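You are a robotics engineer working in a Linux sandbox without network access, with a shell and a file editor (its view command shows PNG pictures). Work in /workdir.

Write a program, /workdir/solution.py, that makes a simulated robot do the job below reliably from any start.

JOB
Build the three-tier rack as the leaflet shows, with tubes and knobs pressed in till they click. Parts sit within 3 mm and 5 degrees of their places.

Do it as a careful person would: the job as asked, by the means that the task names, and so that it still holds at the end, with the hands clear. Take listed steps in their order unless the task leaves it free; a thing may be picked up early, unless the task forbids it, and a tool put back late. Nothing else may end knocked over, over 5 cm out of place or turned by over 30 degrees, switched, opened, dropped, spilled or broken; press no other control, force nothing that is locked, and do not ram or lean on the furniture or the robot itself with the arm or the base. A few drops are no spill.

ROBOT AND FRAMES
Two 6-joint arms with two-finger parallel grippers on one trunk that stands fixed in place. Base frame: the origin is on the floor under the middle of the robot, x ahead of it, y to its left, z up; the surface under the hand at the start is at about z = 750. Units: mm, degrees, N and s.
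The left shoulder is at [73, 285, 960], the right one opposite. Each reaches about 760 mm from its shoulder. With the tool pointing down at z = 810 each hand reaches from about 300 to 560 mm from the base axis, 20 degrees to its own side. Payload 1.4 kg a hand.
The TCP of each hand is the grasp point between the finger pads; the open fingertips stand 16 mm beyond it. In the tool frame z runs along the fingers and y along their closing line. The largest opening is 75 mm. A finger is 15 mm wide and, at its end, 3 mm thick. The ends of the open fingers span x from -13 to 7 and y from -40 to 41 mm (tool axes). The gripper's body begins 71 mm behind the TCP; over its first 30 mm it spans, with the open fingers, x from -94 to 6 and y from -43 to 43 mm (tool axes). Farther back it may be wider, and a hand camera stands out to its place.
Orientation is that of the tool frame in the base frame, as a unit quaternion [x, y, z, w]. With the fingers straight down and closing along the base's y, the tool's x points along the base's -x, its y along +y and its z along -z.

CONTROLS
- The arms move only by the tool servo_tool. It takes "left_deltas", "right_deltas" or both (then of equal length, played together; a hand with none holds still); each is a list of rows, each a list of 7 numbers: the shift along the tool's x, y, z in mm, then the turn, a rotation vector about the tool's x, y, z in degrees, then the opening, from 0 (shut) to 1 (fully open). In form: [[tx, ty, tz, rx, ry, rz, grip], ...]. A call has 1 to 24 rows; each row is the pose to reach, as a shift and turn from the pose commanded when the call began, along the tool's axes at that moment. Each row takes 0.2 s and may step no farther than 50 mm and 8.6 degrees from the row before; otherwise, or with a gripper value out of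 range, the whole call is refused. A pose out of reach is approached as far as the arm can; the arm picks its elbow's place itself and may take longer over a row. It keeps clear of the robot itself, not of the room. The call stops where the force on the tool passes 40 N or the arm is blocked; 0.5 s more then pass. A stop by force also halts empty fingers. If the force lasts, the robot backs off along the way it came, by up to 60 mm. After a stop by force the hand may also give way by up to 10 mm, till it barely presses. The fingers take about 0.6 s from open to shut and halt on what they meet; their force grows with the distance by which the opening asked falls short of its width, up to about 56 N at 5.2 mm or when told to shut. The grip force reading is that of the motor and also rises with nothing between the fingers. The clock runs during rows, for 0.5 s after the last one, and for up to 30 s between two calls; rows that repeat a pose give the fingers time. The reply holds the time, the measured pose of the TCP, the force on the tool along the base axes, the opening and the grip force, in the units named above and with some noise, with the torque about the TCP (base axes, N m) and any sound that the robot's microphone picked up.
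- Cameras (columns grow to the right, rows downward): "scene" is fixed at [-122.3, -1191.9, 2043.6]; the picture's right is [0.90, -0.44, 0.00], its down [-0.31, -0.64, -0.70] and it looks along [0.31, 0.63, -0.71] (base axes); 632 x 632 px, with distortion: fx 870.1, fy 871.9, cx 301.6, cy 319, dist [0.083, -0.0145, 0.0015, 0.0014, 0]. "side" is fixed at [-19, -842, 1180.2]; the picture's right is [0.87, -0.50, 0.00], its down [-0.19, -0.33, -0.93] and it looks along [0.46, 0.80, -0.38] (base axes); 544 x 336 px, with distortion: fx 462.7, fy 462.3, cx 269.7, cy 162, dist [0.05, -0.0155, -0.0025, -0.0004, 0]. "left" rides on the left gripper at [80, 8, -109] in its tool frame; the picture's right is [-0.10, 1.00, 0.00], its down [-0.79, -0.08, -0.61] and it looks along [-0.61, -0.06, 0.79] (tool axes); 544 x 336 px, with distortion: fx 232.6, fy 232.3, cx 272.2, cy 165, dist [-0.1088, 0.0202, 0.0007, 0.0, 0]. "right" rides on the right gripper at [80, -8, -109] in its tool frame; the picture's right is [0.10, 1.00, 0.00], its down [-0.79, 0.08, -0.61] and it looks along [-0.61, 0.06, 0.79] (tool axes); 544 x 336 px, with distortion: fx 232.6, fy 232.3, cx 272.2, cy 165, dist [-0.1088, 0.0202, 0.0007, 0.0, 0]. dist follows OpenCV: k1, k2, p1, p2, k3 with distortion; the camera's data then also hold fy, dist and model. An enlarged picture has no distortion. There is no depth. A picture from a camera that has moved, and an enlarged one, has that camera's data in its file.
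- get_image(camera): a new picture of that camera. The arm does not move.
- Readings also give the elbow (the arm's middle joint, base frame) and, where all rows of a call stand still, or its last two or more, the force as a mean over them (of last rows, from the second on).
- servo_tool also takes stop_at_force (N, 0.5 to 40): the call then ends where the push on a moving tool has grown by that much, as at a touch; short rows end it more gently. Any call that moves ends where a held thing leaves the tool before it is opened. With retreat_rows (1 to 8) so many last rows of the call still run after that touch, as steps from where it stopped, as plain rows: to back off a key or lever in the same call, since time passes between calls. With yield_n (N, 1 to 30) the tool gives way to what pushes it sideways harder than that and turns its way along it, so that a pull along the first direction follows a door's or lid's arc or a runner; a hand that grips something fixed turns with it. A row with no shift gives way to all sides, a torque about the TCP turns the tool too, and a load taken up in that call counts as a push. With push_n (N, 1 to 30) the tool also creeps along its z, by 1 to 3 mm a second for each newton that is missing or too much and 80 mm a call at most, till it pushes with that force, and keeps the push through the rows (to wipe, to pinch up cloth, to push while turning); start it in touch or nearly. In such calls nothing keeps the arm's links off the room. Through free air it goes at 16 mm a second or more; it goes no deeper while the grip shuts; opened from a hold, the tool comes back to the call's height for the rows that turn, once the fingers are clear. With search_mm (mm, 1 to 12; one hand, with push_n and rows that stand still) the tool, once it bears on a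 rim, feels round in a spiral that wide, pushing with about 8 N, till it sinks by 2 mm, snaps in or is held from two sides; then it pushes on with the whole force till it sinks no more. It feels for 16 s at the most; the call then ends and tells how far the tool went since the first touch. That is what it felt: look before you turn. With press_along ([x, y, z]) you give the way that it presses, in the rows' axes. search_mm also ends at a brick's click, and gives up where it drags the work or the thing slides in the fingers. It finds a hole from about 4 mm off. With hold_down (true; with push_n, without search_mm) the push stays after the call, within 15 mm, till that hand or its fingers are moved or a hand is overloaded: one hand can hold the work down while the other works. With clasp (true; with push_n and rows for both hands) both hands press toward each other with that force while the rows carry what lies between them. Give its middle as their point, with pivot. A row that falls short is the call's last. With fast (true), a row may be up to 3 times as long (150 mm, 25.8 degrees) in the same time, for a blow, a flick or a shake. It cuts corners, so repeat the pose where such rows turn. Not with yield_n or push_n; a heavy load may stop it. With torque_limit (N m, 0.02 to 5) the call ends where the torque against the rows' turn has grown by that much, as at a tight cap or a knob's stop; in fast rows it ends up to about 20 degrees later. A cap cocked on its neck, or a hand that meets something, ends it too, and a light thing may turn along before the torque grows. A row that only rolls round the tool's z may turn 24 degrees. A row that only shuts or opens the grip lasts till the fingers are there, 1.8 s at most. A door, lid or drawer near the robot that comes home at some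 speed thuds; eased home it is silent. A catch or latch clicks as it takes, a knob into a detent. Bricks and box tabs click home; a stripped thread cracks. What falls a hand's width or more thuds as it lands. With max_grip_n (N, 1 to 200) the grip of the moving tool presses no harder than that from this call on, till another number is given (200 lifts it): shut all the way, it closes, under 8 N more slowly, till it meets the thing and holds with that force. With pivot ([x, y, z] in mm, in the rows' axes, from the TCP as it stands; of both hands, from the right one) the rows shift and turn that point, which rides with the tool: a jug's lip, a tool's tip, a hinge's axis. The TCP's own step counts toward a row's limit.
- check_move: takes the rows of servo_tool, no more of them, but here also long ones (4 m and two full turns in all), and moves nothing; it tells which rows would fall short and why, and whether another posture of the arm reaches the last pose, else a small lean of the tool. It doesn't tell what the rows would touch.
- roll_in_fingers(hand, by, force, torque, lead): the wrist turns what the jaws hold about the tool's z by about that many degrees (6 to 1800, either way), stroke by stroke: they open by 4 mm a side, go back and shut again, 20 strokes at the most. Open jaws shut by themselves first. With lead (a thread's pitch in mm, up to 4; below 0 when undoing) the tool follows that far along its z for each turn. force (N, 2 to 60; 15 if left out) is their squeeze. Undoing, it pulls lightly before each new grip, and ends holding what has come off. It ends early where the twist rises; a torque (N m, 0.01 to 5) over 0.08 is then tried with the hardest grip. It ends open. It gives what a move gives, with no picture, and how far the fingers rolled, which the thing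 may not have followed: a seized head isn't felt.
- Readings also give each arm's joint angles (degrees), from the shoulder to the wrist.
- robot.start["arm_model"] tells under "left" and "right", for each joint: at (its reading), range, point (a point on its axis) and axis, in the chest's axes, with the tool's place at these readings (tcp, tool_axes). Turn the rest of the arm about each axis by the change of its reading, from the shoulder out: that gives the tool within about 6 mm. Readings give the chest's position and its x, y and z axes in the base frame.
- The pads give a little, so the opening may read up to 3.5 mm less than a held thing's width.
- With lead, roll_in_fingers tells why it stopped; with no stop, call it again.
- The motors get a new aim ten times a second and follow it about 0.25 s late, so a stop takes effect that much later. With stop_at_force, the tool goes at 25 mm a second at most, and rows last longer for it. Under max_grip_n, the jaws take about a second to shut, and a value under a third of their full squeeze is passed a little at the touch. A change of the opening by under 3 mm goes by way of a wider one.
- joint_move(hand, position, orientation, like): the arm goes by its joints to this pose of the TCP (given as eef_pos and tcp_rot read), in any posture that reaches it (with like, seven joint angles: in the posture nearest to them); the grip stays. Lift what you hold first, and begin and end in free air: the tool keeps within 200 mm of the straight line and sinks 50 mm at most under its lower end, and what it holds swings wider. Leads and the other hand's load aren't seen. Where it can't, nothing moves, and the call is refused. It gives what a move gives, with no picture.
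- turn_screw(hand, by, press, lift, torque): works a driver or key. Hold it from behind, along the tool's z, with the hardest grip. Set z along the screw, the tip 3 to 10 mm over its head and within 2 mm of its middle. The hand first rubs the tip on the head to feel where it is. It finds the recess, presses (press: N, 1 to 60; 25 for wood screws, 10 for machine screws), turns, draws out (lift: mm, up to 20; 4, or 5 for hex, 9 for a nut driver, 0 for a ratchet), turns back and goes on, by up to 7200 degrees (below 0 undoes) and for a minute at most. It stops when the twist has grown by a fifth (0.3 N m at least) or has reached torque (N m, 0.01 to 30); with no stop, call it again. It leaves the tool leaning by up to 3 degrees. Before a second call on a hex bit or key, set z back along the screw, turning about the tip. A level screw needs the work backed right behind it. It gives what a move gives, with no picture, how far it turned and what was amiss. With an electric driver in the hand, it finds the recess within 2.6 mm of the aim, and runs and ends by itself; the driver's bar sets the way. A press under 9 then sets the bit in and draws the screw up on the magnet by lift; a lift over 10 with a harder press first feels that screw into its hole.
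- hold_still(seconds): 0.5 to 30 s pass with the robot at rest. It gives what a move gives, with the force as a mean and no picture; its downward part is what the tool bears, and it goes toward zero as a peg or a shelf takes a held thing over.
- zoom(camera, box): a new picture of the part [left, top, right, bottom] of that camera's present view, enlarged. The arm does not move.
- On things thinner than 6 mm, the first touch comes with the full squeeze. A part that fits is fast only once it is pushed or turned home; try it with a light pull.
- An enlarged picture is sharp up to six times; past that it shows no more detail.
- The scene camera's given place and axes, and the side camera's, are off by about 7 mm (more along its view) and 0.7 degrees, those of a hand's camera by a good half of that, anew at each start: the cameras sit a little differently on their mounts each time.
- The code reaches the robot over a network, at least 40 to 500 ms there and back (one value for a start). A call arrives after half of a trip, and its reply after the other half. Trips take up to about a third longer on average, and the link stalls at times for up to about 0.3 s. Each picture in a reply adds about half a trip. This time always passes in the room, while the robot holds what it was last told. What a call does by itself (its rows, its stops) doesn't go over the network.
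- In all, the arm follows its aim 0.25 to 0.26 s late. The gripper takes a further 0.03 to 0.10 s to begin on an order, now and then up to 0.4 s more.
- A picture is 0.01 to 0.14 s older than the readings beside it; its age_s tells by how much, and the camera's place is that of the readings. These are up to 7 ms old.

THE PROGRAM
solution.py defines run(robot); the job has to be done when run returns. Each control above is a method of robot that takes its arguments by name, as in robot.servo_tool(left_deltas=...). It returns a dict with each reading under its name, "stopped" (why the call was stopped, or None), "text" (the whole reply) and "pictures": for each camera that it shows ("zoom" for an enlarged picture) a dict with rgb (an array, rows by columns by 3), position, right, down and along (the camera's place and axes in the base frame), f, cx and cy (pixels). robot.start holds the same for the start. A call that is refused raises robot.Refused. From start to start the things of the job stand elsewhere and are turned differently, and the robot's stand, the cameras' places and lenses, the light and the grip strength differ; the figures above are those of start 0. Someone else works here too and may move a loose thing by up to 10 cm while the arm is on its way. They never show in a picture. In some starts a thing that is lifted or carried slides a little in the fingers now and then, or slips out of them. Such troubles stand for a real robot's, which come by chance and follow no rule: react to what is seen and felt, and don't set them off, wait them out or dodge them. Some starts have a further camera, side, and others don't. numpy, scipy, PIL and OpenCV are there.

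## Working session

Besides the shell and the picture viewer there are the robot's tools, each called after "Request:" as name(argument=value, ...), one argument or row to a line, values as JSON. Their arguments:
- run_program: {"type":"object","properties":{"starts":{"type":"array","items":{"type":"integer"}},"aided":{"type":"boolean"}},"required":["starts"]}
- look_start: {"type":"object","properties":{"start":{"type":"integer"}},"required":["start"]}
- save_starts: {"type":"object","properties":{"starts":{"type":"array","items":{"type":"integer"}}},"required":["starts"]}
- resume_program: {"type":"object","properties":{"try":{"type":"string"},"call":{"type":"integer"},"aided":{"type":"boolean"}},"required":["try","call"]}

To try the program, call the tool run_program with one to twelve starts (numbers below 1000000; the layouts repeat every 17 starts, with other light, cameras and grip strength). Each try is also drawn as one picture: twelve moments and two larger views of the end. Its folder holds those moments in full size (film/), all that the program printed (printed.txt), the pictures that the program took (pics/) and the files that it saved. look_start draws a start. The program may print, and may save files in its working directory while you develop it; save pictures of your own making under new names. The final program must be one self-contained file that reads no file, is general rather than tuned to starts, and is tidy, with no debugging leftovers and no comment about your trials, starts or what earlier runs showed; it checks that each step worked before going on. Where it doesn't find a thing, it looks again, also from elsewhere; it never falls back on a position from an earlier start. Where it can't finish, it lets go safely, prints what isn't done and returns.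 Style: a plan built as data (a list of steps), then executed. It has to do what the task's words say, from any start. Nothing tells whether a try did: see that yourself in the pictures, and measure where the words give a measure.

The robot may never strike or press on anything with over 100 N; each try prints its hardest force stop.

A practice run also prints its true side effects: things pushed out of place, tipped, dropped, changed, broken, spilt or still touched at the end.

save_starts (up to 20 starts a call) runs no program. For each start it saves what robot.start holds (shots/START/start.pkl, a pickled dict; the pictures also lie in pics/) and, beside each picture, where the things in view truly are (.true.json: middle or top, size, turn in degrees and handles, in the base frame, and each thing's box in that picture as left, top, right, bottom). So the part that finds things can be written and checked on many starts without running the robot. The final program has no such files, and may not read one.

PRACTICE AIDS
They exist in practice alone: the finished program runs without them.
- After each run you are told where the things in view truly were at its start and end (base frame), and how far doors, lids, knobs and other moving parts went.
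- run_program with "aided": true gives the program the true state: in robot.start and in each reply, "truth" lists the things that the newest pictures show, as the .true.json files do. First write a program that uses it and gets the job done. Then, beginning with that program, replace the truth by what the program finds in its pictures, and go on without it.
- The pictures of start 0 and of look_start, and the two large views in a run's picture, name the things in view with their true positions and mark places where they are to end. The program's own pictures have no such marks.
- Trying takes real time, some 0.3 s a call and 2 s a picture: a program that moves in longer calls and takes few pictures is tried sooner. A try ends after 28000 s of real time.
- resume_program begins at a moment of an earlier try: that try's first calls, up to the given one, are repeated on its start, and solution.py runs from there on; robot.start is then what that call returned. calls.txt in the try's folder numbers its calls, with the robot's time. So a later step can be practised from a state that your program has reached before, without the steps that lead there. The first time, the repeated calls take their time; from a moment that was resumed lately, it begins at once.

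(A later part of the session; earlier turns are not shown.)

```bash
cd /workdir; cat src/e_arm.py src/f_room.py
```

```text
# ---------------------------------------------------------------- moving an arm

FULL_OPENING = 75.0
STIFFNESS = np.array([80, 80, 80, 10, 10, 10.0])          # N m / rad
FRICTION_LAG = np.array([0.27, 0.7, 0.4, 0.5, 0.43, 0.33])  # degrees by which a moving joint trails its command
RUN_UP = np.array([1.0, 1.5, 1.2, 1.4, 1.4, 1.4])
MOST_TRIM = 2.0
JOINT_DOUBT = spread(0.2, 0.1, 0.1, 0.15, 0.15, 0.15)
BIAS_DOUBT = np.array([1.2, 0.6, 0.7, 2.8, 2.8, 2.8])
FOOTING_DOUBT = np.array([3.5, 3.0, 2.0, 0.4, 0.6, 0.01])


def camera_pose(picture):
    left, _, right = np.linalg.svd(np.array([picture["right"], picture["down"], picture["along"]]).T)
    return make_pose(left @ right, picture["position"])


class Arm:
    """One arm. Joint angles and poses are the true ones; bias is what the readings lack."""

    def __init__(self, robot, name):
        self.robot, self.name, self.side = robot, name, 1 if name == "left" else -1
        self.bias, self.calibrated = np.zeros(6), False
        self.footing = np.eye(4)                # how the arm's base is off
        self.correction = np.eye(4)             # that, and what the last look found amiss in this posture
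        self.way, self.trim = np.ones(6), np.zeros(6)
        self.hand, self.held, self.grasp, self.heard = Node(np.eye(4), None), None, None, False
        self.grip, self.balance, self.setbacks = FULL_OPENING, None, []
        picture = robot.start["pictures"].get(name) or robot.get_image(camera=name)["pictures"][name]
        self.lens = Lens(picture)
        self.read(robot.start)
        self.nominal_mount = self.mount = inv(self.hand.pose) @ camera_pose(picture)
        self.aim, self.command = self.q, None

    # ---- readings

    def read(self, reply):
        """Take the joint angles from a reply; its pose of the tool makes them finer."""
        angles = np.delete(np.array(reply[self.name + "_joint angles"], float), 2)
        pose = make_pose(Rotation.from_quat(reply[self.name + "_tcp_rot"]).as_matrix(), reply[self.name + "_eef_pos"])
        rates = jacobian(self.side, angles)
        weighted = rates.T / np.array([0.1, 0.1, 0.1, 0.05, 0.05, 0.05]) ** 2
        error = offset(pose, forward(self.side, angles))
        self.opening = float(reply[self.name + "_opening"])
        self.note(angles + np.linalg.solve(weighted @ rates + np.eye(6) / 0.035 ** 2, weighted @ error))

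    def note(self, reading):
        self.reading, self.q = reading, reading + self.bias
        rates = jacobian(self.side, self.q)
        doubt = JOINT_DOUBT if self.calibrated else spread(*BIAS_DOUBT)
        self.hand.pose = self.pose_at(self.q)
        self.hand.cov = rates @ doubt @ rates.T + spread(1.2, 1.2, 1.2, 0.2, 0.2, 0.2)

    def pose_at(self, q):
        return self.correction @ forward(self.side, q)

    def reach(self, pose):
        return inverse(self.side, inv(self.correction) @ pose)

    def joints(self, pose):
        q = self.reach(pose)
        if q is None or joint_room(q - self.bias) < 0:
            raise Trouble(f"the {self.name} hand cannot reach that far")
        return q

    def trust_look(self):
        self.correction = self.hand.pose @ inv(forward(self.side, self.q))

    def forget_look(self):
        self.correction, self.trim = self.footing, np.zeros(6)
        self.note(self.reading)

    @contextlib.contextmanager
    def heading_for(self, pose):
        """Note a pose of the tool at which, or on the way to which, something goes wrong."""
        self.forget_look()
        try:
            yield
        except Trouble:
            self.setbacks.append(pose)
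            raise

    def setbacks_near(self, pose):
        return sum(norm(change[:3]) < 25 and norm(change[3:]) < 25 for other in self.setbacks for change in [offset(other, pose)])

    def solids(self):
        return [(solid, self.hand.pose @ pose) for solid, pose in gripper_solids(self.opening)]

    def photograph(self, points=None):
        """A picture of the whole view, or enlarged on these points."""
        if points is None:
            picture = self.robot.get_image(camera=self.name)["pictures"][self.name]
        else:
            size = self.lens.size
            pixels = np.clip(self.lens.pixels(apply(inv(self.hand.pose @ self.mount), points)), 0, size)
            half = size / 2 * np.clip((np.ptp(pixels, axis=0) / size).max(), 1 / 5.5, 0.9)
            middle = np.clip((pixels.min(0) + pixels.max(0)) / 2, half, size - half)
            frame = [int(round(v)) for v in (*(middle - half), *(middle + half))]
            picture = self.robot.zoom(camera=self.name, box=frame)["pictures"]["zoom"]
        reading = inverse(self.side, camera_pose(picture) @ inv(self.nominal_mount))
        self.note(self.reading if reading is None else reading)
        return picture

    # ---- commands

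    def take_command(self):
        """Give the arm an absolute command where it stands, so that the next rows start from a known pose."""
        self.command, self.aim = self.reading, self.q
        pose = forward(self.side, self.command)
        with contextlib.suppress(self.robot.Refused):
            self.read(self.robot.joint_move(hand=self.name, position=pose[:3, 3].tolist(),
                                            orientation=Rotation.from_matrix(pose[:3, :3]).as_quat().tolist(),
                                            like=np.insert(self.command, 2, 0).tolist()))

    def give(self, q, force, point):
        """How far the joints give when the tool exerts this force at this point."""
        wrench = np.r_[force, np.cross(point - self.pose_at(q)[:3, 3], force) * RAD]
        return jacobian(self.side, q).T @ wrench / (1000 * STIFFNESS * RAD ** 2)

    def command_for(self, q):
        command = q - self.bias + FRICTION_LAG * self.way + self.trim
        if self.held:
            middle = apply(self.pose_at(q) @ self.held.pose, self.held.shape.middle)
            command += self.give(q, self.held.kind.weight * UP, middle)
        return command

    def send(self, commands):
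        """Play joint commands, one a row, as calls of servo_tool."""
        if self.command is None:
            self.take_command()
        commands = list(commands)
        while commands:
            base, rows, last = inv(forward(self.side, self.command)), [], self.command
            while commands and len(rows) < 24:
                row = offset(base @ forward(self.side, commands[0]), np.eye(4))
                step = row - (rows[-1] if rows else 0)
                if norm(row[3:]) > 120:
                    break
                if norm(step[:3]) > 48 or norm(step[3:]) > 8.2:
                    commands.insert(0, (last + commands[0]) / 2)
                else:
                    rows.append(row)
                    last = commands.pop(0)
            if not rows:
                commands.insert(0, (last + commands[0]) / 2)
                continue
            grip = min(1.0, self.grip / FULL_OPENING)
            reply = self.robot.servo_tool(**{self.name + "_deltas": [[*row.tolist(), grip] for row in rows]})
            self.command = last
            self.read(reply)
            self.heard |= "snap" in str(reply.get("heard"))
            short = "out of reach" in reply["text"]
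            if reply["stopped"] or short and norm((forward(self.side, last) - forward(self.side, self.reading))[:3, 3]) > 12:
                self.command, self.aim, self.trim = None, self.q, np.zeros(6)
                raise Trouble(reply["stopped"] or f"the {self.name} arm cannot follow")
            if short:
                self.take_command()

    def follow(self, path, pace=40.0, hold=0):
        """Go through joint postures at about pace mm a row, easing in and out, and ahead of the joints' friction."""
        path = np.array([self.aim, *path])
        lengths = [max(norm(d[:3]) / pace, norm(d[3:]) / min(7, pace / 2), 1e-6)
                   for a, b in zip(path, path[1:]) for d in [jacobian(self.side, (a + b) / 2) @ (b - a)]]
        marks = np.r_[0, np.cumsum(lengths)]
        count = math.ceil(marks[-1]) + (2 if marks[-1] > 1.5 else 0)
        speeds = np.minimum(np.minimum(np.arange(1, count + 1) / 2, np.arange(count, 0, -1) / 3), 1)
        commands, turned_at = [], path[0].copy()
        for mark in np.cumsum(speeds) / speeds.sum() * marks[-1]:
            q = np.array([np.interp(mark, marks, column) for column in path.T])
            turned_at = np.where((q - turned_at) * self.way > 0, q, turned_at)
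            self.way = np.where((q - turned_at) * self.way < -0.12, -self.way, self.way)
            commands.append(self.command_for(q))
        self.send(commands + commands[-1:] * hold)
        self.aim = path[-1]

    def line(self, start, end):
        change = offset(end, start)
        count = math.ceil(norm(change[:3]) / 15 + 1e-6)
        return [self.joints(nudge(start, change * k / count)) for k in range(1, count + 1)]

    def slide(self, *poses, pace=12.0):
        """Go to each pose in a straight line."""
        poses = [self.pose_at(self.aim), *poses]
        self.follow([q for a, b in zip(poses, poses[1:]) for q in self.line(a, b)], pace)

    def miss(self):
        """From where the tool is to where it was sent."""
        return offset(self.pose_at(self.aim), self.hand.pose)

    def settle(self, tolerance):
        """Work off what friction and sag have left."""
        for _ in range(3):
            if norm(self.miss()[:3]) < tolerance:
                return
            if norm(self.miss()[:3]) > 10:
                raise Trouble(f"something holds the {self.name} hand back")
            error = self.aim - self.q
            off = np.abs(error) > 0.1
            same = np.sign(error) == self.way
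            self.trim = np.clip(self.trim + off * np.where(same, 1, 0.3) * error, -MOST_TRIM, MOST_TRIM)
            self.way = np.where(off, np.sign(error), self.way)
            self.send([self.command_for(self.aim)] * 2)

    def run_up(self, pose, rise=12.0):
        """Come to a pose from above, each joint always from the same side, which makes friction repeat."""
        q = self.joints(pose)
        back = self.joints(move(z=rise) @ pose) - q
        back[[0, 4, 5]] = -1e-3
        start = q + np.sign(back) * np.maximum(np.abs(back), RUN_UP * min(1, rise / 12))
        here = self.pose_at(self.aim)
        self.follow([self.joints(move(z=max(0, pose[2, 3] + rise / 2 - here[2, 3])) @ here), start, start], 14)
        self.follow([q], 5)
        self.trim = np.clip(self.trim + 0.7 * np.clip(self.aim - self.q, -1.5, 1.5), -MOST_TRIM, MOST_TRIM)

    def sink(self, direction, depth):
        """Go on from a run-up by this shift, with no joint starting or turning back for any other reason."""
        pose = self.pose_at(self.q)
        steps = [self.joints(move(*direction * d) @ pose) - self.q for d in np.linspace(0, depth, math.ceil(depth / 2.5) + 1)[1:]]
        self.aim = self.aim + steps[-1]
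        self.send([self.command + step for step in steps])

    def push(self, force, point):
        """Press at a point where the tool stands, winding up each joint by just what it will give."""
        command = self.reading + self.give(self.q, force, point)
        self.send(np.linspace(self.command, command, 5)[[1, 2, 3, 4, 4]])

    def relax(self):
        """Stay where the tool is and take the force off."""
        self.aim = self.q
        self.send([self.reading] if self.command is None else np.linspace(self.command, self.reading, 4)[1:])

    def rise(self, height):
        """Go straight up by this much, or as far as the arm can."""
        start = self.pose_at(self.aim)
        for z in np.arange(height, 0, -5):
            q = self.reach(move(z=z) @ start)
            if q is not None and joint_room(q - self.bias) > 1:
                return self.slide(move(z=z) @ start)

    # ---- holding

    def set_grip(self, opening):
        self.grip = opening
        if self.command is None:
            self.take_command()
        self.send([self.command] * 2)

    def take(self, part, grasp):
        """Shut the fingers on a part. Says whether they met something of its width."""
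        tool, self.grasp = part.world() @ grasp.pose, grasp
        self.set_grip(0)
        if not self.holds():
            self.set_grip(grasp.opening)
            return False
        slip = offset(inv(tool) @ self.hand.pose, np.eye(4)) * [1, 0, 1, 0, 1, 0]
        part.set_held(self.hand, inv(grasp.pose @ nudge(np.eye(4), slip)))
        self.held = part
        self.relax()
        return True

    def holds(self):
        return 0.35 * self.grasp.width < self.opening < self.grasp.width + 2.5

    def check_hold(self):
        if not self.holds():
            raise Trouble(f"the {self.held.kind.name} slipped out of the fingers")

    def hold(self):
        """The grasp as it is now."""
        return self.grasp._replace(pose=inv(self.held.pose))

    def load(self):
        return self.held and (self.held.shape, self.held.pose)

    def let_go(self):
        self.relax()
        part, self.held = self.held, None
        part.set_loose(part.world())
        self.set_grip(self.grasp.release)


# ---------------------------------------------------------------- keeping clear of things

HAND_SPHERES = np.array([(-44, 0, -125, 50), (-44, 0, -80, 68), (-20, 0, -40, 50), (0, 0, 0, 28), (45, 0, -135, 25),
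                         (92, 0, -124, 30)], float)
GUARD_SPHERES = np.array([(100, 0, -129, 27)] + [(x, y * s, z, radius) for s in (1, -1) for x, y, z, radius in (
    (-15, 20, -22, 53), (-60, 42, -72, 58), (-22, 43, -55, 59))], float)
TUCKED = [(240, 1000, 25), (330, 1060, 32), (330, 1130, 45), (420, 1110, 45)]   # out from the arm's base, height, lean
ROOMY = 18.0
LEVERS = np.array([7, 7, 6, 4.5, 4, 3])     # mm by which a degree of each joint moves the hand


def posture(side, inward, out, height, lean):
    """Joint angles with the tool in the arm's own plane, which is turned inward by so many degrees."""
    heading = -side * inward
    return inverse(side, move(*(arm_base(side)[:2] + out * rz(heading)[:2, 0]), height) @ pointing(heading, lean))


def arm_spheres(side, q):
    """Spheres (x, y, z, radius) round the links, and round the hand."""
    frames = chain(side, q)
    shoulder, elbow, wrist, roll = (frame[:3, 3] for frame in frames[1:5])
    centres = np.vstack([np.linspace(shoulder, elbow, 4), np.linspace(elbow, wrist, 5)[1:], roll])
    return (np.c_[centres, [55] * 7 + [60, 68]],
            np.c_[apply(frames[-1], HAND_SPHERES[:, :3]), HAND_SPHERES[:, 3]])


def sphere_gap(some, others):
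    return (norm(some[:, None, :3] - others[None, :, :3]) - some[:, None, 3] - others[None, :, 3]).min()


def solid_gap(solid, points):
    """A lower bound of the distance from each point to the solid."""
    return (points @ solid.planes[:, :3].T + solid.planes[:, 3]).max(1)


def guard_gap(side, reading, opening):
    """The robot refuses to bring some generous spheres round the hand near its own stand."""
    centres = GUARD_SPHERES[:, :3] + np.outer((0, 1, 0, 0, -1, 0, 0), (0, opening / 2, 0))
    beyond = apply(forward(side, reading), centres)[:, ::2] - (140, 848)
    return (norm(np.maximum(beyond, 0)) - GUARD_SPHERES[:, 3]).min() - 3


def furniture(block_places):
    """What stands round the work, as solids to keep out of, for the block of tubes at any of these places."""
    trolley = box((52, 500), (705, 1400), (TABLE, 1500))
    leaflet = box((120, 500), (105, 545), (TABLE,)) + box((275, 500), (105, 545), (TABLE + 310,))
    laundry = box((-15, 500), (-600, -180), (TABLE, TABLE + 150))
    return [Solid([np.add(corner, (*place, 0)) for corner in corners for place in block_places])
            for corners in (trolley, leaflet, laundry)]


class Room(namedtuple("Room", "cloud floor furniture bystander")):
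    """Obstacles: a cloud of points over a floor, the furniture, and the spheres of an arm that stands by."""

    def bounds_gap(self, points):
        """Distance to the floor, to the furniture and to the robot's own stand."""
        x, z = points[:, 0], points[:, 2]
        return min((z - self.floor).min(), np.maximum(x - 115, z - 1010).min(),
                   *(solid_gap(solid, points).min() for solid in self.furniture))

    def clearance(self, arm, q, opening, load=None):
        """The least distance of the hand from anything; load is (shape, pose in the tool frame)."""
        tool = arm.pose_at(q)
        pieces = gripper_solids(opening)
        links, hand = arm_spheres(arm.side, q)
        gaps = [40.0, guard_gap(arm.side, q - arm.bias, opening), sphere_gap(np.vstack([links[-2:], hand]), links[:3]) + 10,
                self.bounds_gap(apply(tool, np.vstack([apply(pose, solid.skin) for solid, pose in pieces])))]
        gaps += [(solid_gap(solid, links[:, :3]) - links[:, 3]).min() for solid in self.furniture]
        if load:
            pieces.append((load[0].bounds, load[1]))
            gaps.append(self.bounds_gap(apply(tool @ load[1], load[0].bounds.skin)))
        if self.bystander is not None:
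            gaps.append(sphere_gap(np.vstack([links, hand]), self.bystander) - 10)
            if load:
                centres = apply(inv(tool @ load[1]), self.bystander[:, :3])
                gaps.append((solid_gap(load[0].bounds, centres) - self.bystander[:, 3]).min() - 10)
        local = apply(inv(tool), self.cloud)
        local = local[(local * local).sum(1) < 270 ** 2]
        for solid, pose in pieces:
            rays = local - apply(pose, solid.middle)
            near = local[(rays * rays).sum(1) < (solid.radius + 30) ** 2]
            if len(near):
                gaps.append(solid_gap(solid, apply(inv(pose), near)).min())
        tall = self.cloud[self.cloud[:, 2] > links[5:, 2].min() - 100][::3]
        if len(tall):
            gaps.append(sphere_gap(links[5:], np.c_[tall, np.zeros(len(tall))]))
        return min(gaps)

    def route(self, arm, goal, opening, load):
        """A short and clear way to a posture, or None."""
        ends, chance = [arm.aim, goal], np.random.default_rng(0)
        tight = [self.clearance(arm, q, opening, load) for q in ends]

        def clear(q):
            need = min([ROOMY] + [gap - 2 + 0.12 * norm((q - end) * LEVERS) for gap, end in zip(tight, ends)])
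            return self.clearance(arm, q, opening, load) >= need

        stops, legs = list(ends), {}
        for batch in waypoints(arm.side, ends, chance):
            stops += [q for q in batch if joint_room(q) > 2 and clear(q)]
            cost = norm((np.array(stops)[:, None] - stops) * LEVERS) + 25
            while len(legs) < 1500:
                for (i, j), passable in legs.items():
                    cost[i, j] = cost[j, i] = cost[i, j] * passable
                onward, way = dijkstra(cost, indices=1, return_predecessors=True)[1], [0]
                while way[-1] not in (1, -9999):
                    way.append(onward[way[-1]])
                if way[-1] != 1:
                    break
                for i, j in zip(way, way[1:]):
                    if (i, j) not in legs:
                        between = np.linspace(stops[i], stops[j], int(cost[i, j] / 15) + 2)[1:-1]
                        legs[i, j] = all(clear(q) for q in chance.permutation(between))
                if all(legs[leg] for leg in zip(way, way[1:])):
                    return [stops[i] for i in way[1:]]
        return None


def waypoints(side, ends, chance):
    """Batches of postures to go by: first the ends raised or drawn in, then ever more at random."""
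    raised = [inverse(side, move(z=rise) @ forward(side, q)) for q in ends for rise in (35, 80, 130)]
    yield raised + [np.r_[q[0], posture(side, 0, *tuck)[1:4], wrist]
                    for q in ends for tuck in TUCKED for wrist in (q[4:], (90, 0))]
    low, high = np.min(ends, 0) - 30, np.max(ends, 0) + 30
    for _ in range(5):
        planes = [posture(side, 0, *chance.uniform((150, 880, 0), (520, 1250, 80))) for _ in range(30)]
        batch = [np.r_[q[0], plane[1:4], q[4:]] for plane in planes if plane is not None for q in [chance.uniform(low, high)]]
        yield batch + [q + chance.normal(size=6) * size / LEVERS for q in ends for size in np.linspace(15, 90, 12)]


def strain(q):
    """How awkward a posture is; infinite where it can't be taken."""
    room = joint_room(q)
    if room < 5:
        return math.inf
    return ((q[4] - 90) / 40) ** 2 + (q[5] / 75) ** 2 + (max(0, 16 - room) / 9) ** 2 + (max(0, q[0] - 62) / 6) ** 2
```

```bash
cd /workdir; cat src/g_bench.py
```

```text
# ---------------------------------------------------------------- the bench: what stands where, and looking for it

LOOSE_DRIFT = spread(2, 2, 1, 0.3, 0.3, 1.2)
RACK_DRIFT = spread(1.5, 1.5, 0.4, 0.15, 0.15, 0.8)
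HELD_DRIFT = spread(1.5, 0.3, 1.5, 0.5, 1.2, 0.5)
SEATED_DOUBT = spread(0.4, 0.4, 0.4, 0.3, 0.3, 0.3)
SURVEY = [(8, 260, 985, -4), (52, 240, 985, -4), (36, 420, 985, 9), (-4, 420, 985, 12), (-36, 340, 985, 2),
          (-35, 180, 985, -8)]   # inward, out, height, lean
PARKED = (-15, 240, 1000, 25)
BENCH, MAP_CELL = ((160, 730), (-560, 720)), 5
GOOD_FIT, SURE_FIT = 0.48, 0.63
WIDER_SEARCHES = [(1, 1, 0), (11, 0, 0), (11, 0, 7), (11, 0, -7), (11, 1, 0), (11, 0, 15), (11, 0, -15), (11, 2, 0),
                  (11, 0, 25), (11, 0, -25)]   # added drift, rank of the match to start from, turn

Rating = namedtuple("Rating", "merit quality states")   # of a fit; the merit is less the farther it is from what was expected


class Part(Node):
    """A part that is loose, held by a hand, or seated on a tray."""

    def __init__(self, kind, pose):
        self.kind, self.shape = kind, kind.shape
        self.set_loose(pose)

    def set_loose(self, pose):
        self.pose, self.parent, self.seat = pose, None, None
        self.cov, self.drift = spread(7, 7, 5, self.kind.wobble, self.kind.wobble, 5), LOOSE_DRIFT
        self.fall = max(self.kind.falls * int(pose[2, 2] < 0.7), key=lambda fall: fall.pose[2, :3] @ pose[2, :3], default=None)

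    def set_held(self, hand, pose):
        """In the fingers it can slide and turn about the grasp point."""
        lever = np.eye(6)
        lever[:3, 3:] = np.cross(np.eye(3), pose[:3, 3]).T * RAD
        self.pose, self.parent, self.seat = pose, hand, None
        self.drift = lever @ HELD_DRIFT @ lever.T
        self.cov = 3 * self.drift

    def set_seated(self, goal):
        self.pose, self.parent, self.seat = goal.pose, goal.tray, goal
        self.cov, self.drift = SEATED_DOUBT, 0.0

    def swivel(self, angle):
        """Turn it about the fingers' closing line if it is held, or else about the vertical."""
        self.pose = ry(angle) @ self.pose if self.parent else nudge(self.pose, [0, 0, 0, 0, 0, angle])

    def in_block(self):
        return self.kind is TUBE and self.parent is None and self.fall is None

    def middle(self):
        return apply(self.world(), self.shape.middle)

    def corners(self, margin=0.0):
        corners = self.shape.bounds.corners
        return apply(self.world(), corners + margin * np.sign(corners - self.shape.middle))

    def bottom(self):
        return apply(self.world(), self.shape.corners)[:, 2].min()

    @property
    def sunk_to(self):
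        """A tube that stands loose has its stub hidden in the block."""
        return self.pose[2, 3] - 1 if self.in_block() else -math.inf


def grid(xs, ys, cell, heights):
    return np.array(np.meshgrid(np.arange(*xs, cell), np.arange(*ys, cell), heights), float).reshape(3, -1).T


class Bench:
    def __init__(self, robot):
        self.arms = [Arm(robot, "left"), Arm(robot, "right")]
        self.parts, self.lost, self.phantoms, self.may_lie = [], [], [], {KNOB}
        self.fixtures, self.space, self.block = np.zeros((0, 3)), None, None
        self.floor = TABLE + 115    # nothing is known below this till the bench has been surveyed
        self.furniture = furniture(box((470, 540), (-355, -145)))

    def other(self, arm):
        return self.arms[arm is self.arms[0]]

    def room(self, without=(), bystander=None):
        clouds = [apply(p.world(), p.shape.cloud) for p in self.parts if p not in without]
        spheres = bystander and np.vstack(arm_spheres(bystander.side, bystander.q))
        return Room(np.vstack([self.fixtures, *clouds]), self.floor, self.furniture, spheres)

    # ---- getting about

    def travel(self, arm, goal):
        """Go to a posture by a clear way; the other arm is sent aside if it is in the way."""
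        arm.forget_look()
        load, opening = arm.load(), arm.opening if arm.held else max(arm.opening, arm.grip)
        for last_try in (False, True):
            room = self.room([arm.held], self.other(arm))
            in_the_way = Room(room.cloud[:0], 0, [], room.bystander).clearance(arm, goal, opening, load) < 10
            way = None if in_the_way and not last_try else room.route(arm, goal, opening, load)
            if way:
                return arm.follow(way, 30 if arm.held else 42)
            if last_try or norm(goal - posture(arm.side, *PARKED)) < 1:
                raise Trouble(f"there is no clear way for the {arm.name} hand")
            self.park(self.other(arm))

    def park(self, arm):
        goal = posture(arm.side, *PARKED)
        if np.abs(goal - arm.aim).max() > 1:
            self.travel(arm, goal)

    # ---- looking

    def view(self, arm, points=None):
        picture = arm.photograph(points)
        grippers = arm.solids()[:5] + self.other(arm).solids()
        view = View(picture, arm.hand, arm.mount, grippers, None if points is None else arm.balance)
        if points is None:
            arm.balance = (arm.balance[0] if arm.balance else view.cast, view.grey)
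        return view

    def fit(self, views, *groups, helpers=(), least=GOOD_FIT):
        """Fit groups of parts to the views, and say whether each group is recognised.

        Unless they are plainly where they were expected, the best of several wider searches counts.
        """
        parts = [*itertools.chain(*groups), *helpers]
        movers = list(dict.fromkeys(part.lineage()[-1] if part.seat else part for part in parts))
        first = Fit(views, parts, self.parts)

        def rate(fit):
            quality = min(fit.quality(*group) for group in groups)
            return Rating(quality - np.clip(0.012 * (first.surprise() - 4), 0, 0.1), quality, snapshot(fit.nodes))

        best = rate(first)
        if best.quality > max(least, SURE_FIT) and first.surprise() < 4:
            return True
        for widen, rank, turn in WIDER_SEARCHES:
            restore(first.before)
            for mover in movers:
                mover.cov = mover.cov + widen * mover.drift
            movers[0].swivel(turn)
            rating = rate(Fit(views, parts, self.parts, rank))
            if rating.merit > best.merit + 0.02:
                best = rating
            elif best.quality > SURE_FIT and rating.merit > best.merit - 0.02:
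                break
        restore(best.states if best.quality > least else first.before)
        return best.quality > least

    def discover(self, arm, view, kind, postures, places, count):
        """New parts of a kind in a whole view, each confirmed in an enlarged picture."""
        def convincing(view, part, turns, least):
            start, results = snapshot([part, arm.hand]), []
            for turn in turns:
                restore(start)
                part.pose = part.pose @ turn
                fit = Fit([view], [part], self.parts + found)
                results.append((fit.quality(part) * (fit.shown(part) > 0.55), snapshot(fit.nodes)))
            quality, best = max(results, key=lambda result: result[0])
            restore(best)
            part.set_loose(part.pose)
            return quality > least and colour_share(view, part) > 0.4 and self.plausible(part, found)

        found = []
        for _, pose in sightings(view, kind, postures, places, 2 * count + 6):
            part, hand = Part(kind, pose), snapshot([arm.hand])
            if len(found) < count and self.plausible(part, found) and convincing(view, part, [np.eye(4)], 0.25):
                restore(hand)
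                if convincing(self.view(arm, part.corners(14)), part, kind.lookalikes, kind.convincing):
                    found.append(part)
            restore(hand)
        return found

    def plausible(self, part, others):
        """Whether a part can be there: on the bench, not in the place of another, and not where one was felt for in vain."""
        def coincides(other):
            apart = 28 if other.kind is part.kind else min(0.9 * other.shape.radius, part.shape.radius, 30)
            return norm(other.middle() - part.middle()) < apart

        grounded = -9 < part.bottom() - TABLE < 30 or not all(arm.calibrated for arm in self.arms)
        in_vain = sum(coincides(p) for p in self.phantoms if p.kind is part.kind and p.fall is part.fall)
        return grounded and self.on_bench(part) and in_vain < 2 and not any(map(coincides, self.parts + others))

    def on_bench(self, part):
        """The block of tubes shows where the table's edge is, and where alone tubes stand."""
        ray = np.zeros(2) if self.block is None else part.middle()[:2] - self.block
        return norm(ray) < 170 if part.in_block() else ray[0] > -310

    def missing(self, kind):
        return kind.count - sum(part.kind is kind for part in self.parts)

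    def scan(self, arm, kinds, around=None, thorough=True):
        """Take one whole picture and note the parts in it that are still missing; if thorough, fallen ones too."""
        view = self.view(arm)
        centre, reach = (view.pose()[:2, 3], 400) if around is None else (around[:2], 140)
        for kind, lying in itertools.product(kinds, (False, True)):
            if self.missing(kind) and (not lying or thorough and kind in self.may_lie and kind.falls):
                step, places = int(np.clip(600 / kind.shape.radius, 6, 15)), grid(*BENCH, kind.cell, TABLE + 4)
                postures = [pose for fall in (kind.falls if lying else [None]) for pose in kind.postures(step, fall)]
                places = places[norm(places[:, :2] - centre) < reach]
                self.parts += self.discover(arm, view, kind, postures, places, self.missing(kind))
        view.hand, view.contours = Node(arm.hand.pose, arm.hand.cov), None
        return view

    def tour(self, arms, turn=0):
        """Take each arm through the survey postures, turned by so many degrees; yields the arm at each."""
        for arm in arms:
            for inward, out, height, lean in SURVEY:
                choices = [posture(arm.side, inward + turn, out - back, height + rise, lean + rise / 4)
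                           for rise in (0, 50, 100) for back in (0, 30, 60, 90)]
                clear = (q for q in choices if joint_room(q) > 1 and self.room().clearance(arm, q, FULL_OPENING) > ROOMY)
                if (q := next(clear, None)) is not None:
                    self.travel(arm, q)
                    yield arm
            self.park(arm)

    def search(self, kinds, turns=(0, -14, 14)):
        """Look about till nothing of these kinds is missing."""
        for turn in turns:
            stops = self.tour(self.arms, turn)
            while any(self.missing(kind) for kind in kinds) and (arm := next(stops, None)):
                self.scan(arm, kinds)

    def lose(self, part):
        self.parts.remove(part)
        self.lost.append(part)
        self.may_lie.add(part.kind)

    def locate(self, arm, part):
        """Measure a loose part from where the hand is. If it has gone, look for it round about."""
        if self.fit([self.view(arm, part.corners(16))], [part], least=part.kind.convincing - 0.04):
            return part
        self.lose(part)
        before = list(self.parts)
        self.scan(arm, [part.kind], part.middle())
        found = [p for p in self.parts if p not in before]
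        if not found:
            raise Trouble(f"the {part.kind.name} is not where it was")
        return found[0]

    def find_rack(self, arm, tray):
        """Look round about for one of the rack's trays, and take the whole rack to be where that is seen."""
        kind, root, expected = tray.kind, tray.lineage()[-1], tray.world()
        places = grid(*np.add.outer(expected[:2, 3], (-130, 131)), kind.cell, expected[2, 3] - kind.stand)
        for _, pose in sightings(self.view(arm), kind, kind.postures(6), places, 3):
            before = snapshot([root])
            twin = pose if pose[:3, 0] @ expected[:3, 0] > 0 else pose @ rz(180)
            root.pose, root.cov = twin @ inv(expected) @ root.pose, spread(7, 7, 1, 0.5, 0.5, 5)
            if self.fit([self.view(arm, tray.corners(16))], [tray], least=SURE_FIT):
                return
            restore(before)

    # ---- calibration

    def calibrate(self):
        """Find each camera's place from its own fingers, and the joints' bias from views of the green tray."""
        for arm in self.arms:
            self.find_mount(arm, self.view(arm))
        self.park(self.arms[1])
        for _ in range(4):
            try:
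                return self.find_bias()
            except Trouble as trouble:
                print("Calibrating again:", trouble)
                self.parts = []
        raise Trouble("the arms could not be calibrated")

    def find_mount(self, arm, view):
        fingers = Node(np.eye(4), spread(4, 4, 4, 0.3, 0.3, 0.3), parent=Node(np.eye(4), np.eye(6) * 1e-6))
        fingers.shape, fingers.sunk_to = fingers_shape(arm.opening), -math.inf
        view.hand, view.mount, view.grippers = fingers.parent, arm.nominal_mount, []
        if Fit([view], [fingers]).quality(fingers) > 0.6:
            arm.mount = inv(fingers.pose) @ arm.nominal_mount

    def varied_postures(self, arm, target, count):
        """Postures as unlike each other as may be, from which the camera sees the target clear of the fingers."""
        heading, sight = bearing(target - arm_base(arm.side)), (arm.mount @ rx(19))[:3, 2]
        choices = []
        for turn, lean, roll, distance in itertools.product((0, -25, 25, -50, 50), (15, 0, 30), (0, -20, 20), (300, 350)):
            axes = pointing(heading + turn, lean) @ rx(roll)
            tool = move(*(target - apply(axes, arm.mount[:3, 3] + distance * sight))) @ axes
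            q = inverse(arm.side, tool)
            if strain(q) < 3 and self.room().clearance(arm, q, FULL_OPENING) > ROOMY:
                choices.append(q)
        chosen = choices[:1]
        while len(chosen) < min(count, len(choices)):
            chosen.append(max(choices, key=lambda q: min(norm(q - other) for other in chosen)))
        return chosen[:1] + sorted(chosen[1:], key=lambda q: q[5])

    def find_bias(self):
        """The left arm looks first and last, which shows that the tray has stayed where it was."""
        self.scan(self.arms[0], [GREEN])
        self.search([GREEN])
        if self.missing(GREEN):
            raise Trouble("the green tray is nowhere to be seen")
        sights = []
        for arm, share in zip([*self.arms, self.arms[0]], (slice(5), slice(6), slice(-1, None))):
            self.park(self.other(arm))
            for q in self.varied_postures(arm, self.parts[0].middle(), 6)[share]:
                self.travel(arm, q)
                if not any(a is arm for a, _, _ in sights):
                    self.find_mount(arm, self.view(arm, apply(arm.hand.pose, box((7,), (-55, 55), (-35, 25)))))
                self.parts[0].cov = spread(7, 7, 7, 2.5, 2.5, 2.5)
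                tray = self.locate(arm, self.parts[0])
                sights.append((arm, arm.reading, inv(arm.hand.pose) @ tray.pose))
                misfits = self.solve_bias(sights, tray)
        if not all(arm.calibrated for arm in self.arms) or (misfits > 5).sum() > 1 or misfits[-1] > 5:
            raise Trouble("the views of the green tray disagree")

    def solve_bias(self, sights, tray):
        """Set biases and footings so that all sights agree on one tray, level on the table. Gives their misfits."""
        posts, doubt = [(*post, 0) for post in POSTS], np.r_[np.tile(np.r_[BIAS_DOUBT, FOOTING_DOUBT], 2), [100] * 6]

        def unpack(x):
            return {arm: (own[:6], nudge(base, own[6:]) @ inv(base)) for arm, own in zip(self.arms, x[:24].reshape(2, 12))
                    for base in [move(*arm_base(arm.side))]}

        def misfits(x):
            pose, errors, result = nudge(tray.pose, x[24:]), unpack(x), []
            for arm, reading, seen in sights:
                world = errors[arm][1] @ forward(arm.side, reading + errors[arm][0]) @ seen
                twin = pose if world[:3, 0] @ pose[:3, 0] > 0 else pose @ rz(180)
                shift, turn = np.split(offset(world, twin), 2)
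                result.append(np.r_[shift, 4 * turn])
            return np.array(result), apply(pose, posts)[:, 2] - TABLE - GREEN.stand

        def residuals(scaled):
            scatter, heights = misfits(scaled * doubt)
            scatter /= (1 + (norm(scatter)[:, None] / 3) ** 2) ** 0.3
            return np.r_[scatter.ravel(), np.arctan(heights / 2) * 8, scaled]

        x = least_squares(residuals, np.zeros(30), x_scale="jac", ftol=1e-4).x * doubt
        scatter = misfits(x)[0]
        tray.pose = nudge(tray.pose, x[24:])
        for arm, (bias, footing) in unpack(x).items():
            arm.aim, arm.bias, arm.footing = arm.aim + bias - arm.bias, bias, footing
            arm.calibrated = sum(a is arm for a, _, _ in sights) >= 4
            arm.forget_look()
        return norm(scatter)

    # ---- the survey

    def survey(self):
        """Find all parts, what they stand in, and the bare table."""
        views = []
        for arm in self.tour(self.arms[::-1]):
            views.append(self.scan(arm, KINDS, thorough=False))
            self.note_block()
        self.search(KINDS, turns=(-14,))
        self.note_block()
        self.floor = TABLE + 55
        self.note_stands()
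        self.map_table(views)

    def note_block(self):
        places = [part.pose[:2, 3] for part in self.parts if part.in_block()]
        if len(places) > 2:
            self.block = np.median(places, 0)
            self.parts = [part for part in self.parts if self.on_bench(part)]
        if not self.missing(TUBE):
            self.furniture = furniture([np.mean(places, 0)])

    def note_stands(self):
        """The tubes stand in a block and each divider in a holder."""
        stands = {TUBE: ((-82, 25), (-28, 29), 0), DIVIDER: ((-20, 21), (-9, 10), 11)}
        tops = [grid(*stands[part.kind][:2], 6, stands[part.kind][2]) + part.pose[:3, 3]
                for part in self.parts if part.kind in stands]
        tops = np.vstack([self.fixtures, *tops])
        self.fixtures = tops[np.unique(np.round(tops[:, :2] / 6), axis=0, return_index=True)[1]]

    def map_table(self, views):
        """For each point of the table, the distance to the nearest one that is not bare or just under a loose part."""
        points = grid(*BENCH, MAP_CELL, TABLE)
        votes = np.zeros(len(points))
        for view in views:
            pixels = view.project(points)
            clear = view.clear_of([(part.shape.bounds, part.world()) for part in self.parts] + view.grippers)
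            verdict = sample(clear * (2 * view.likeness(TABLE_COLOUR) - 1), pixels[None].astype(np.float32))[0]
            votes += verdict * view.lens.covers(pixels) * (norm(points[:, :2] - view.pose()[:2, 3]) < 400)
        for part in self.parts:
            if part.bottom() < TABLE + 5 and part.kind in (GREEN, CUP, KNOB):
                votes += 0.3 * (solid_gap(part.shape.bounds, apply(inv(part.world()), points)) < 45)
        bare = cv2.medianBlur((votes > 0.2).astype(np.uint8).reshape(-1, len(range(*BENCH[0], MAP_CELL))), 5)
        self.space = MAP_CELL * cv2.distanceTransform(np.pad(bare, 1), cv2.DIST_L2, 5)[1:-1, 1:-1]

    def bare_around(self, points):
        """How far the bare table extends round each of these points."""
        cells = np.rint((points[..., :2] - [BENCH[0][0], BENCH[1][0]]) / MAP_CELL).astype(int)
        columns, rows = np.moveaxis(np.clip(cells, 0, np.array(self.space.shape[::-1]) - 1), -1, 0)
        return self.space[rows, columns]
```

```bash
cd /workdir; cat src/h_plan.py src/i_fitting.py
```

```text
# ---------------------------------------------------------------- choosing grasps, places and viewpoints

HOVER = 65.0        # height from which a part is measured, and to which it is lifted
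APPROACH = 25.0     # gap at which a part arrives over its seat
HANDY, AWKWARD, LOST_CAUSE = 6.0, 9.0, 30.0     # costs of a move

Option = namedtuple("Option", "cost part arm grasp goal")


class Goal(namedtuple("Goal", "pose tray")):
    """Where a part is to go: a pose in the frame of a tray, or on the bare table if there is no tray."""

    def world(self):
        return self.tray.world() @ self.pose if self.tray else self.pose

    def over(self, kind, gap, aside=0.0):
        """The pose of a part whose entry points are this far over their place."""
        return self.world() @ move(-aside, 0, kind.depth + gap)

    def arrival(self, kind):
        return self.over(kind, APPROACH, 1.8 * kind.aside) if self.tray else move(z=HOVER) @ self.pose

    def end(self, kind):
        """Its pose, and the shift from there to where a part arrives."""
        return self.world(), np.rint(self.arrival(kind) - self.world())[:3, 3]


def by_cost(options):
    return min(filter(None, options), key=lambda option: option.cost, default=None)


def cheapest(choices, surcharge):
    """The best of (cost, ...) choices once a surcharge is added, which is only worked out for the promising ones."""
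    best = (math.inf,)
    for cost, *rest in sorted(choices, key=lambda choice: choice[0]):
        if cost >= best[0]:
            break
        cost += surcharge(*rest)
        if cost < best[0]:
            best = (cost, *rest)
    return best if best[0] < math.inf else None


def remembered(function):
    """Spare a function of (arm, tool pose, numbers) from working the same case twice."""
    results = {}

    def recall(arm, tool, *numbers):
        key = (arm, np.rint(tool * 50).astype(int).tobytes(), numbers)
        if key not in results:
            results[key] = function(arm, tool, *numbers)
        return results[key]
    return recall


class Planner:
    """Weighs the ways to move one part by how strained the arm is and how crowded the hand."""

    def __init__(self, part, room):
        self.part, self.room = part, room._replace(floor=TABLE + (-6 if part.fall else 8))
        self.effort, self.crowding = remembered(self.effort), remembered(self.crowding)

    def effort(self, arm, tool, *lift):
        worst = strain(arm.reach(tool)) if tool[2, 2] < -0.6 else math.inf
        for shift in {lift, (0, 0, lift[2])} if worst < math.inf else ():
            worst = max(worst, strain(arm.reach(move(*shift) @ tool)))
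        return worst if worst == math.inf else worst + excess(tool[0, 3], 600, 60) + 3 * arm.setbacks_near(tool)

    def crowding(self, arm, tool, opening, *lift):
        gap = math.inf
        for share in (0, 1 / 3, 1):
            q = arm.reach(move(*np.multiply(lift, share)) @ tool)
            gap = min(gap, -1 if q is None else self.room.clearance(arm, q, opening))
            if gap < 1.5:
                return math.inf
        return excess(14, gap, 5)

    def holds(self, arms):
        """The pairs (arm, grasp) that have the part, or can take it where it is."""
        part = self.part
        holds = [(arm, arm.hold()) for arm in arms if arm.held is part]
        return holds or self.able(arms, (part.fall or part.kind).grasps, [Goal(part.world(), None)])

    def able(self, arms, grasps, goals):
        """The pairs (arm, grasp) that reach one of the goals."""
        ends = [goal.end(self.part.kind) for goal in goals]
        return [(arm, grasp) for arm, grasp in itertools.product(arms, grasps)
                if any(self.effort(arm, pose @ grasp.pose, *lift) < math.inf for pose, lift in ends)]

    def best(self, holds, start, goals, roughly=False):
        """The best option from a start (None if the part is in hand) to one of the goals, or None."""
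        ends, choices = [(goal, *goal.end(self.part.kind)) for goal in goals], []
        for arm, grasp in holds:
            cost = grasp.cost + (0 if start is None else self.effort(arm, start @ grasp.pose, 0, 0, HOVER))
            if cost < math.inf:
                choices += [(cost + self.effort(arm, pose @ grasp.pose, *lift), arm, grasp, goal, pose, lift)
                            for goal, pose, lift in ends]

        def surcharge(arm, grasp, _, pose, lift):
            cost = 0 if start is None else self.crowding(arm, start @ grasp.pose, grasp.opening, 0, 0, HOVER)
            return cost if cost == math.inf else cost + self.crowding(arm, pose @ grasp.pose, grasp.release, *lift)

        best = cheapest(choices, (lambda *_: 0) if roughly else surcharge)
        return best and Option(best[0], self.part, *best[1:4])

    def direct(self, arms, goals):
        """The best way straight to one of the goals, with the part as it stands or as it is held."""
        return self.best(self.holds(arms), self.start(), goals)

    def start(self):
        return None if self.part.parent else self.part.world()

    def detour(self, arms, places, later, goals, fall=None):
        """The best way to stand or lay it at one of these places, counting in how the later planner gets on to the goals."""
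        kind = self.part.kind
        holds, later_holds = self.holds(arms), later.able(arms, (fall or kind).grasps, goals)
        twins = [np.eye(4)] if fall else kind.twins()

        def weigh(rest, roughly=False):
            option = self.best(holds, self.start(), [Goal(rest @ twin, None) for twin in twins], roughly)
            onward = option and later.best(later_holds, rest, goals, roughly)
            return option and option._replace(cost=option.cost / 2 + (onward.cost if onward else LOST_CAUSE))

        rests = [move(*place) @ posture for place in places for posture in kind.postures(30, fall)]
        best = None
        for rough in sorted(filter(None, (weigh(rest, True) for rest in rests)), key=lambda option: option.cost)[:60]:
            if best is None or rough.cost < best.cost - 0.5:
                best = by_cost([best, weigh(rough.goal.pose)])
        return best


def rack_cloud(site, knobs=True):
    """Points all over the rack as it will stand."""
    trays = [apply(site @ move(z=tier * TIER), tray.shape.cloud) for tier, tray in enumerate(TRAYS)]
    pegs = [apply(site @ move(z=tier * TIER) @ seat, kind.shape.cloud)
            for tier, kind in enumerate([TUBE, TUBE] + [KNOB] * knobs) for seat in kind.seats]
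    return np.vstack(trays + pegs)


def seat_goals(kind, tray, taken=()):
    """For each free seat the goals that fill it. Pegs begin far from the right arm; cups near it, where only it reaches."""
    free = [seat for seat in kind.seats if all(norm(seat[:3, 3] - part.pose[:3, 3]) > 10 for part in taken)]
    free.sort(key=lambda seat: norm((tray.world() @ seat)[:2, 3] - arm_base(-1)[:2]), reverse=kind is not CUP)
    return [[Goal(seat @ twin, tray) for twin in kind.twins()] for seat in free]


def table_goals(kind, places):
    return [Goal(move(*place) @ move(z=kind.stand) @ rz(angle), None) for place in places for angle in range(0, 360, 30)]


def top_tray(site):
    return Node(site @ move(z=2 * TIER), None)


def choose_site(bench, tray):
    """The place for the green tray: on bare table, broadside to the right arm, in reach of both and clear of other parts."""
    sites = [move(*place) @ rz(yaw) for place in grid((250, 441), (-150, 221), 10, TABLE + GREEN.stand)
             for yaw in range(0, 180, 15)]
    sites = np.array([tray.world()] + sites)
    posts, outline = (np.einsum("sij,pj->spi", sites, np.c_[points, np.zeros(len(points)), np.ones(len(points))])
                      for points in (POSTS, list(itertools.product(np.linspace(-90, 90, 9), (-48, 0, 48)))))
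    bare = bench.bare_around(outline).min(1)
    cost = excess(28, bare, 8) + 50 * (bare < 14) + 1.0 * (np.arange(len(sites)) > 0)
    rays = sites[:, :2, 3] - arm_base(-1)[:2]
    cost += excess(np.arcsin(np.abs((rays * sites[:, :2, 0]).sum(1)) / norm(rays)) / RAD, 10, 14)
    for arm, unit in zip(bench.arms, (50, 28)):
        cost += excess(norm(posts[..., :2] - arm_base(arm.side)[:2]).max(1), 460, unit)
    for part in bench.parts:
        if part is not tray:
            rays = apply(part.world(), part.shape.corners[::max(1, len(part.shape.corners) // 30)]) - sites[:, None, :3, 3]
            local = np.einsum("spi,sij->spj", rays, sites[:, :3, :2])
            gap = norm(np.maximum(np.abs(local) - [97, 55], 0)).min(1)
            cost += np.minimum(excess(60, gap, 25), 1.5) if part.kind in (CUP, KNOB) else excess(70, gap, 22)
    empty = Room(np.zeros((0, 3)), TABLE, [], None)
    dividers = [Planner(part, empty) for part in bench.parts if part.kind is DIVIDER]

    def surcharge(site):
        """The top tier is the farthest reach, and a divider cannot be put down to be gripped anew."""
        cup = Planner(Part(CUP, site), empty._replace(cloud=rack_cloud(site)))
        options = [cup.best(cup.able(bench.arms, CUP.grasps, goals), None, goals) for goals in seat_goals(CUP, top_tray(site))]
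        options += [divider.direct(bench.arms, *seat_goals(DIVIDER, top_tray(site))) for divider in dividers]
        return max(option.cost if option else LOST_CAUSE for option in options) / 2

    return cheapest([(cost[i], sites[i]) for i in np.argsort(cost)[:200]], surcharge)[1]


def free_places(bench, part, cloud):
    """Places on the bare table with room for a part, well apart from each other, the roomiest first."""
    places = grid((230, 621), (-450, 600), 15, TABLE)
    size = norm(part.shape.corners[:, :2] - part.shape.middle[:2]).max()
    places = places[bench.bare_around(places) > size + 8]
    gaps = KDTree(cloud[:, :2]).query(places[:, :2])[0] - size
    chosen = []
    for i in np.argsort(-np.minimum(gaps, 70) + np.abs(places[:, :2] - (400, 0)) @ (0.1, 0.05)):
        if gaps[i] > 20 and all(norm(places[i] - place) > 45 for place in chosen):
            chosen.append(places[i])
    return chosen


def viewpoint(bench, watcher, worker, postures, points, screens):
    """A posture from which the watcher sees these points across the worker's own line of sight, or None."""
    target, eye = points.mean(0), (worker.hand.pose @ worker.mount)[:3, 3]
    heading = bearing(target - arm_base(watcher.side))
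    room = bench.room()._replace(bystander=np.vstack([spheres for q in postures for spheres in arm_spheres(worker.side, q)]))
    screens = screens + worker.solids()
    choices = []
    for turn, lean, aside, over in itertools.product(range(-80, 81, 20), range(-14, 59, 12), (0, -20, 20, -38, 38), (20, 6)):
        axes, sight = pointing(heading + turn, lean), (watcher.mount @ rx(over) @ ry(aside))[:3, 2]
        ray = apply(axes, sight)
        across = angle_between(ray * [1, 1, 0], (target - eye) * [1, 1, 0])
        cost = ((across - 90) / 35) ** 2 + abs(aside) / 50 + ((angle_between(ray, -UP) - 52) / 16) ** 2 + (20 - over) / 30
        for distance in (220, 260, 300, 350, 410):
            q = watcher.reach(move(*(target - apply(axes, watcher.mount[:3, 3] + distance * sight))) @ axes)
            if strain(q) < 5:
                choices.append((cost + 0.5 * strain(q) + distance / 80 + norm(q - watcher.aim) / 150, q))

    def surcharge(q):
        if room.clearance(watcher, q, watcher.opening) < 25:
            return math.inf
        tool = watcher.pose_at(q)
        own = [(solid, tool @ pose) for solid, pose in gripper_solids(watcher.opening)[:5]]
        unseen = ~watcher.lens.covers(watcher.lens.pixels(apply(inv(tool @ watcher.mount), points)), 12)
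        return 8 * (unseen | hidden(points, (tool @ watcher.mount)[:3, 3], screens + own, -3)).mean()

    best = cheapest(choices, surcharge)


# ---------------------------------------------------------------- putting a part into its seat

PRESS_FORCES = (7, 11, 15, 19, 24, 29)
DITHER = [(0, 0), (0, 0), (-0.6, 0), (0.6, 0), (0, 0.6), (0, -0.6)]


class Fitting:
    """One go at seating the part in an arm's hand, with the other hand's camera watching from the side if it can."""

    def __init__(self, bench, arm, goal):
        self.bench, self.arm, self.goal = bench, arm, goal
        self.part, self.kind = arm.held, arm.held.kind
        self.eyes, self.aim = [arm], np.zeros(2)

    def tool(self, gap, aside=0.0):
        """The tool's pose that has the entry points this far over where they are aimed."""
        return self.goal.over(self.kind, gap, aside) @ move(*self.aim) @ inv(self.part.pose)

    def watch(self):
        """Measure the part against its seat. Gives how far each entry point is from where it has to end."""
        bench, part, kind, tray = self.bench, self.part, self.kind, self.goal.tray
        pegs = [p for p in bench.parts if p.parent is tray and p.kind is TUBE and kind in TRAYS]
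        around = apply(self.goal.world(), kind.entry[:, None] + box(*[(-28, 28)] * 3)).reshape(-1, 3)
        views = [bench.view(arm, np.vstack([part.corners(10), around])) for arm in self.eyes]
        if not bench.fit(views, [part], pegs or [tray], helpers=[tray] * bool(pegs)):
            raise Trouble(f"the {kind.name} and its seat are not both to be seen")
        for arm in self.eyes:
            arm.trust_look()
        return apply(inv(self.goal.world()) @ part.world(), kind.entry) - kind.entry

    def arrive(self):
        bench, arm, kind, watcher = self.bench, self.arm, self.kind, self.bench.other(self.arm)
        bench.travel(arm, arm.joints(self.goal.arrival(kind) @ inv(self.part.pose)))
        arm.check_hold()
        points = np.vstack([apply(self.goal.over(kind, gap), kind.entry) for gap in (0, 6, 14, 25)])
        screens = solids_of(p for p in bench.parts if p not in (self.part, self.goal.tray) and not (kind in TRAYS and p.seat))
        watcher.forget_look()
        place = viewpoint(bench, watcher, arm, [arm.q, arm.joints(self.tool(-kind.depth))], points, screens)
        if place is None:
            bench.park(watcher)
        else:
            bench.travel(watcher, place)
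            self.eyes = bench.arms
        try:
            self.watch()
        except Trouble:
            bench.find_rack(bench.other(arm) if place is not None else arm, self.goal.tray)
            raise

    def line_up(self):
        """Bring the entry points just over their place, correcting by sight. Gives their height."""
        kind = self.kind
        for tries in range(5):
            self.arm.run_up(self.tool(4, kind.aside))
            error = self.watch()
            if (np.abs(error[:, :2] + [kind.aside, 0] - self.aim) < (0.8 + 0.15 * tries) * kind.leeway).all():
                break
        return error[:, 2].mean()

    def move_in(self):
        """Bring a part that was lined up beside its seat in sideways, till it leans on the tray."""
        for beyond in (2, 4, 6):
            self.arm.slide(self.tool(5, -beyond), pace=3)
            if self.watch()[:, 0].min() > -self.kind.leeway[0]:
                return
        raise Trouble(f"the {self.kind.name} does not get to the tray")

    def enter(self):
        """Lower it gently. Where it rests on an edge instead, aim the other way next time."""
        arm, kind = self.arm, self.kind
        for dither in DITHER:
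            self.aim = np.clip(self.aim + dither, -2, 2)
            height, probe = self.line_up(), min(12, 0.55 * kind.depth)
            arm.heard = False
            if kind.aside:
                self.move_in()
                arm.slide(self.tool(-probe, -1.5), pace=3)
            else:
                arm.sink(-self.goal.world()[:3, 2], height - kind.depth + probe)
            error = self.watch()
            if error[:, 2].max() < kind.depth - 2.5 and np.abs(error[:, :2]).max() < 3.5:
                return
            self.aim -= 0.6 * error[:, :2].mean(0)
            arm.slide(self.tool(6), pace=5)
        raise Trouble(f"the {kind.name} does not go in")

    def press(self):
        """Push ever harder till the click is heard, and say whether it was."""
        arm, kind = self.arm, self.kind
        arm.slide(self.tool(-kind.depth), pace=4)
        for force in PRESS_FORCES:
            if arm.heard or (self.tool(-kind.depth) - arm.hand.pose)[2, 3] > 4:
                break
            arm.push(-force * self.goal.world()[:3, 2], apply(self.part.world(), kind.entry[0]))
        arm.relax()
        return arm.heard

    def press_home(self):
        """Without a click the fingertips may have come down on the post, so it is gripped higher for a second try."""
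        arm = self.arm
        if self.press():
            return
        self.watch()
        arm.let_go()
        arm.slide(move(z=3.5) @ self.part.world() @ arm.grasp.pose, pace=3)
        arm.settle(1.0)
        if not arm.take(self.part, arm.grasp):
            raise Trouble(f"the fingers did not close on the {self.kind.name}")
        self.watch()
        if not self.press():
            raise Trouble(f"the {self.kind.name} did not click")

    def lower_home(self):
        """Lower it all the way; where it is free to be off to one side, lift it a little and centre it."""
        kind = self.kind
        for tries in range(4):
            self.arm.slide(self.tool(-kind.depth - 2), pace=4)
            error = self.watch()
            height, sideways = error[:, 2].max(), error[:, 1].mean()
            if kind.aside and abs(sideways) > 1.2 + 0.2 * tries and tries < 3:
                self.aim[1] -= 0.7 * sideways
                self.arm.slide(self.tool(4 - kind.depth), pace=3)
            elif height < 2 + tries:
                return
        raise Trouble(f"the {kind.name} does not go all the way in")

    def verify(self):
        """Measure the part once it has been let go. If it is not in its place it counts as loose."""
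        part = self.part
        part.set_seated(self.goal)
        part.cov = spread(1.5, 1.5, 1.5, 1.5, 1.5, 1.5)
        try:
            self.watch()
            change = offset(*(pose @ move(*part.shape.middle) for pose in (part.pose, self.goal.pose)))
            if not part.kind.clicks and (norm(change[:3]) > 2.6 or norm(change[3:]) > 4.5):
                raise Trouble(f"the {part.kind.name} does not sit in its place")
        except Trouble:
            if not part.kind.clicks:
                part.set_loose(part.world())
                raise

    def run(self):
        with self.arm.heading_for(self.goal.world() @ inv(self.part.pose)):
            self.arrive()
            self.enter()
            (self.press_home if self.kind.clicks else self.lower_home)()
        self.arm.let_go()
        self.arm.rise(45)
        self.verify()
```

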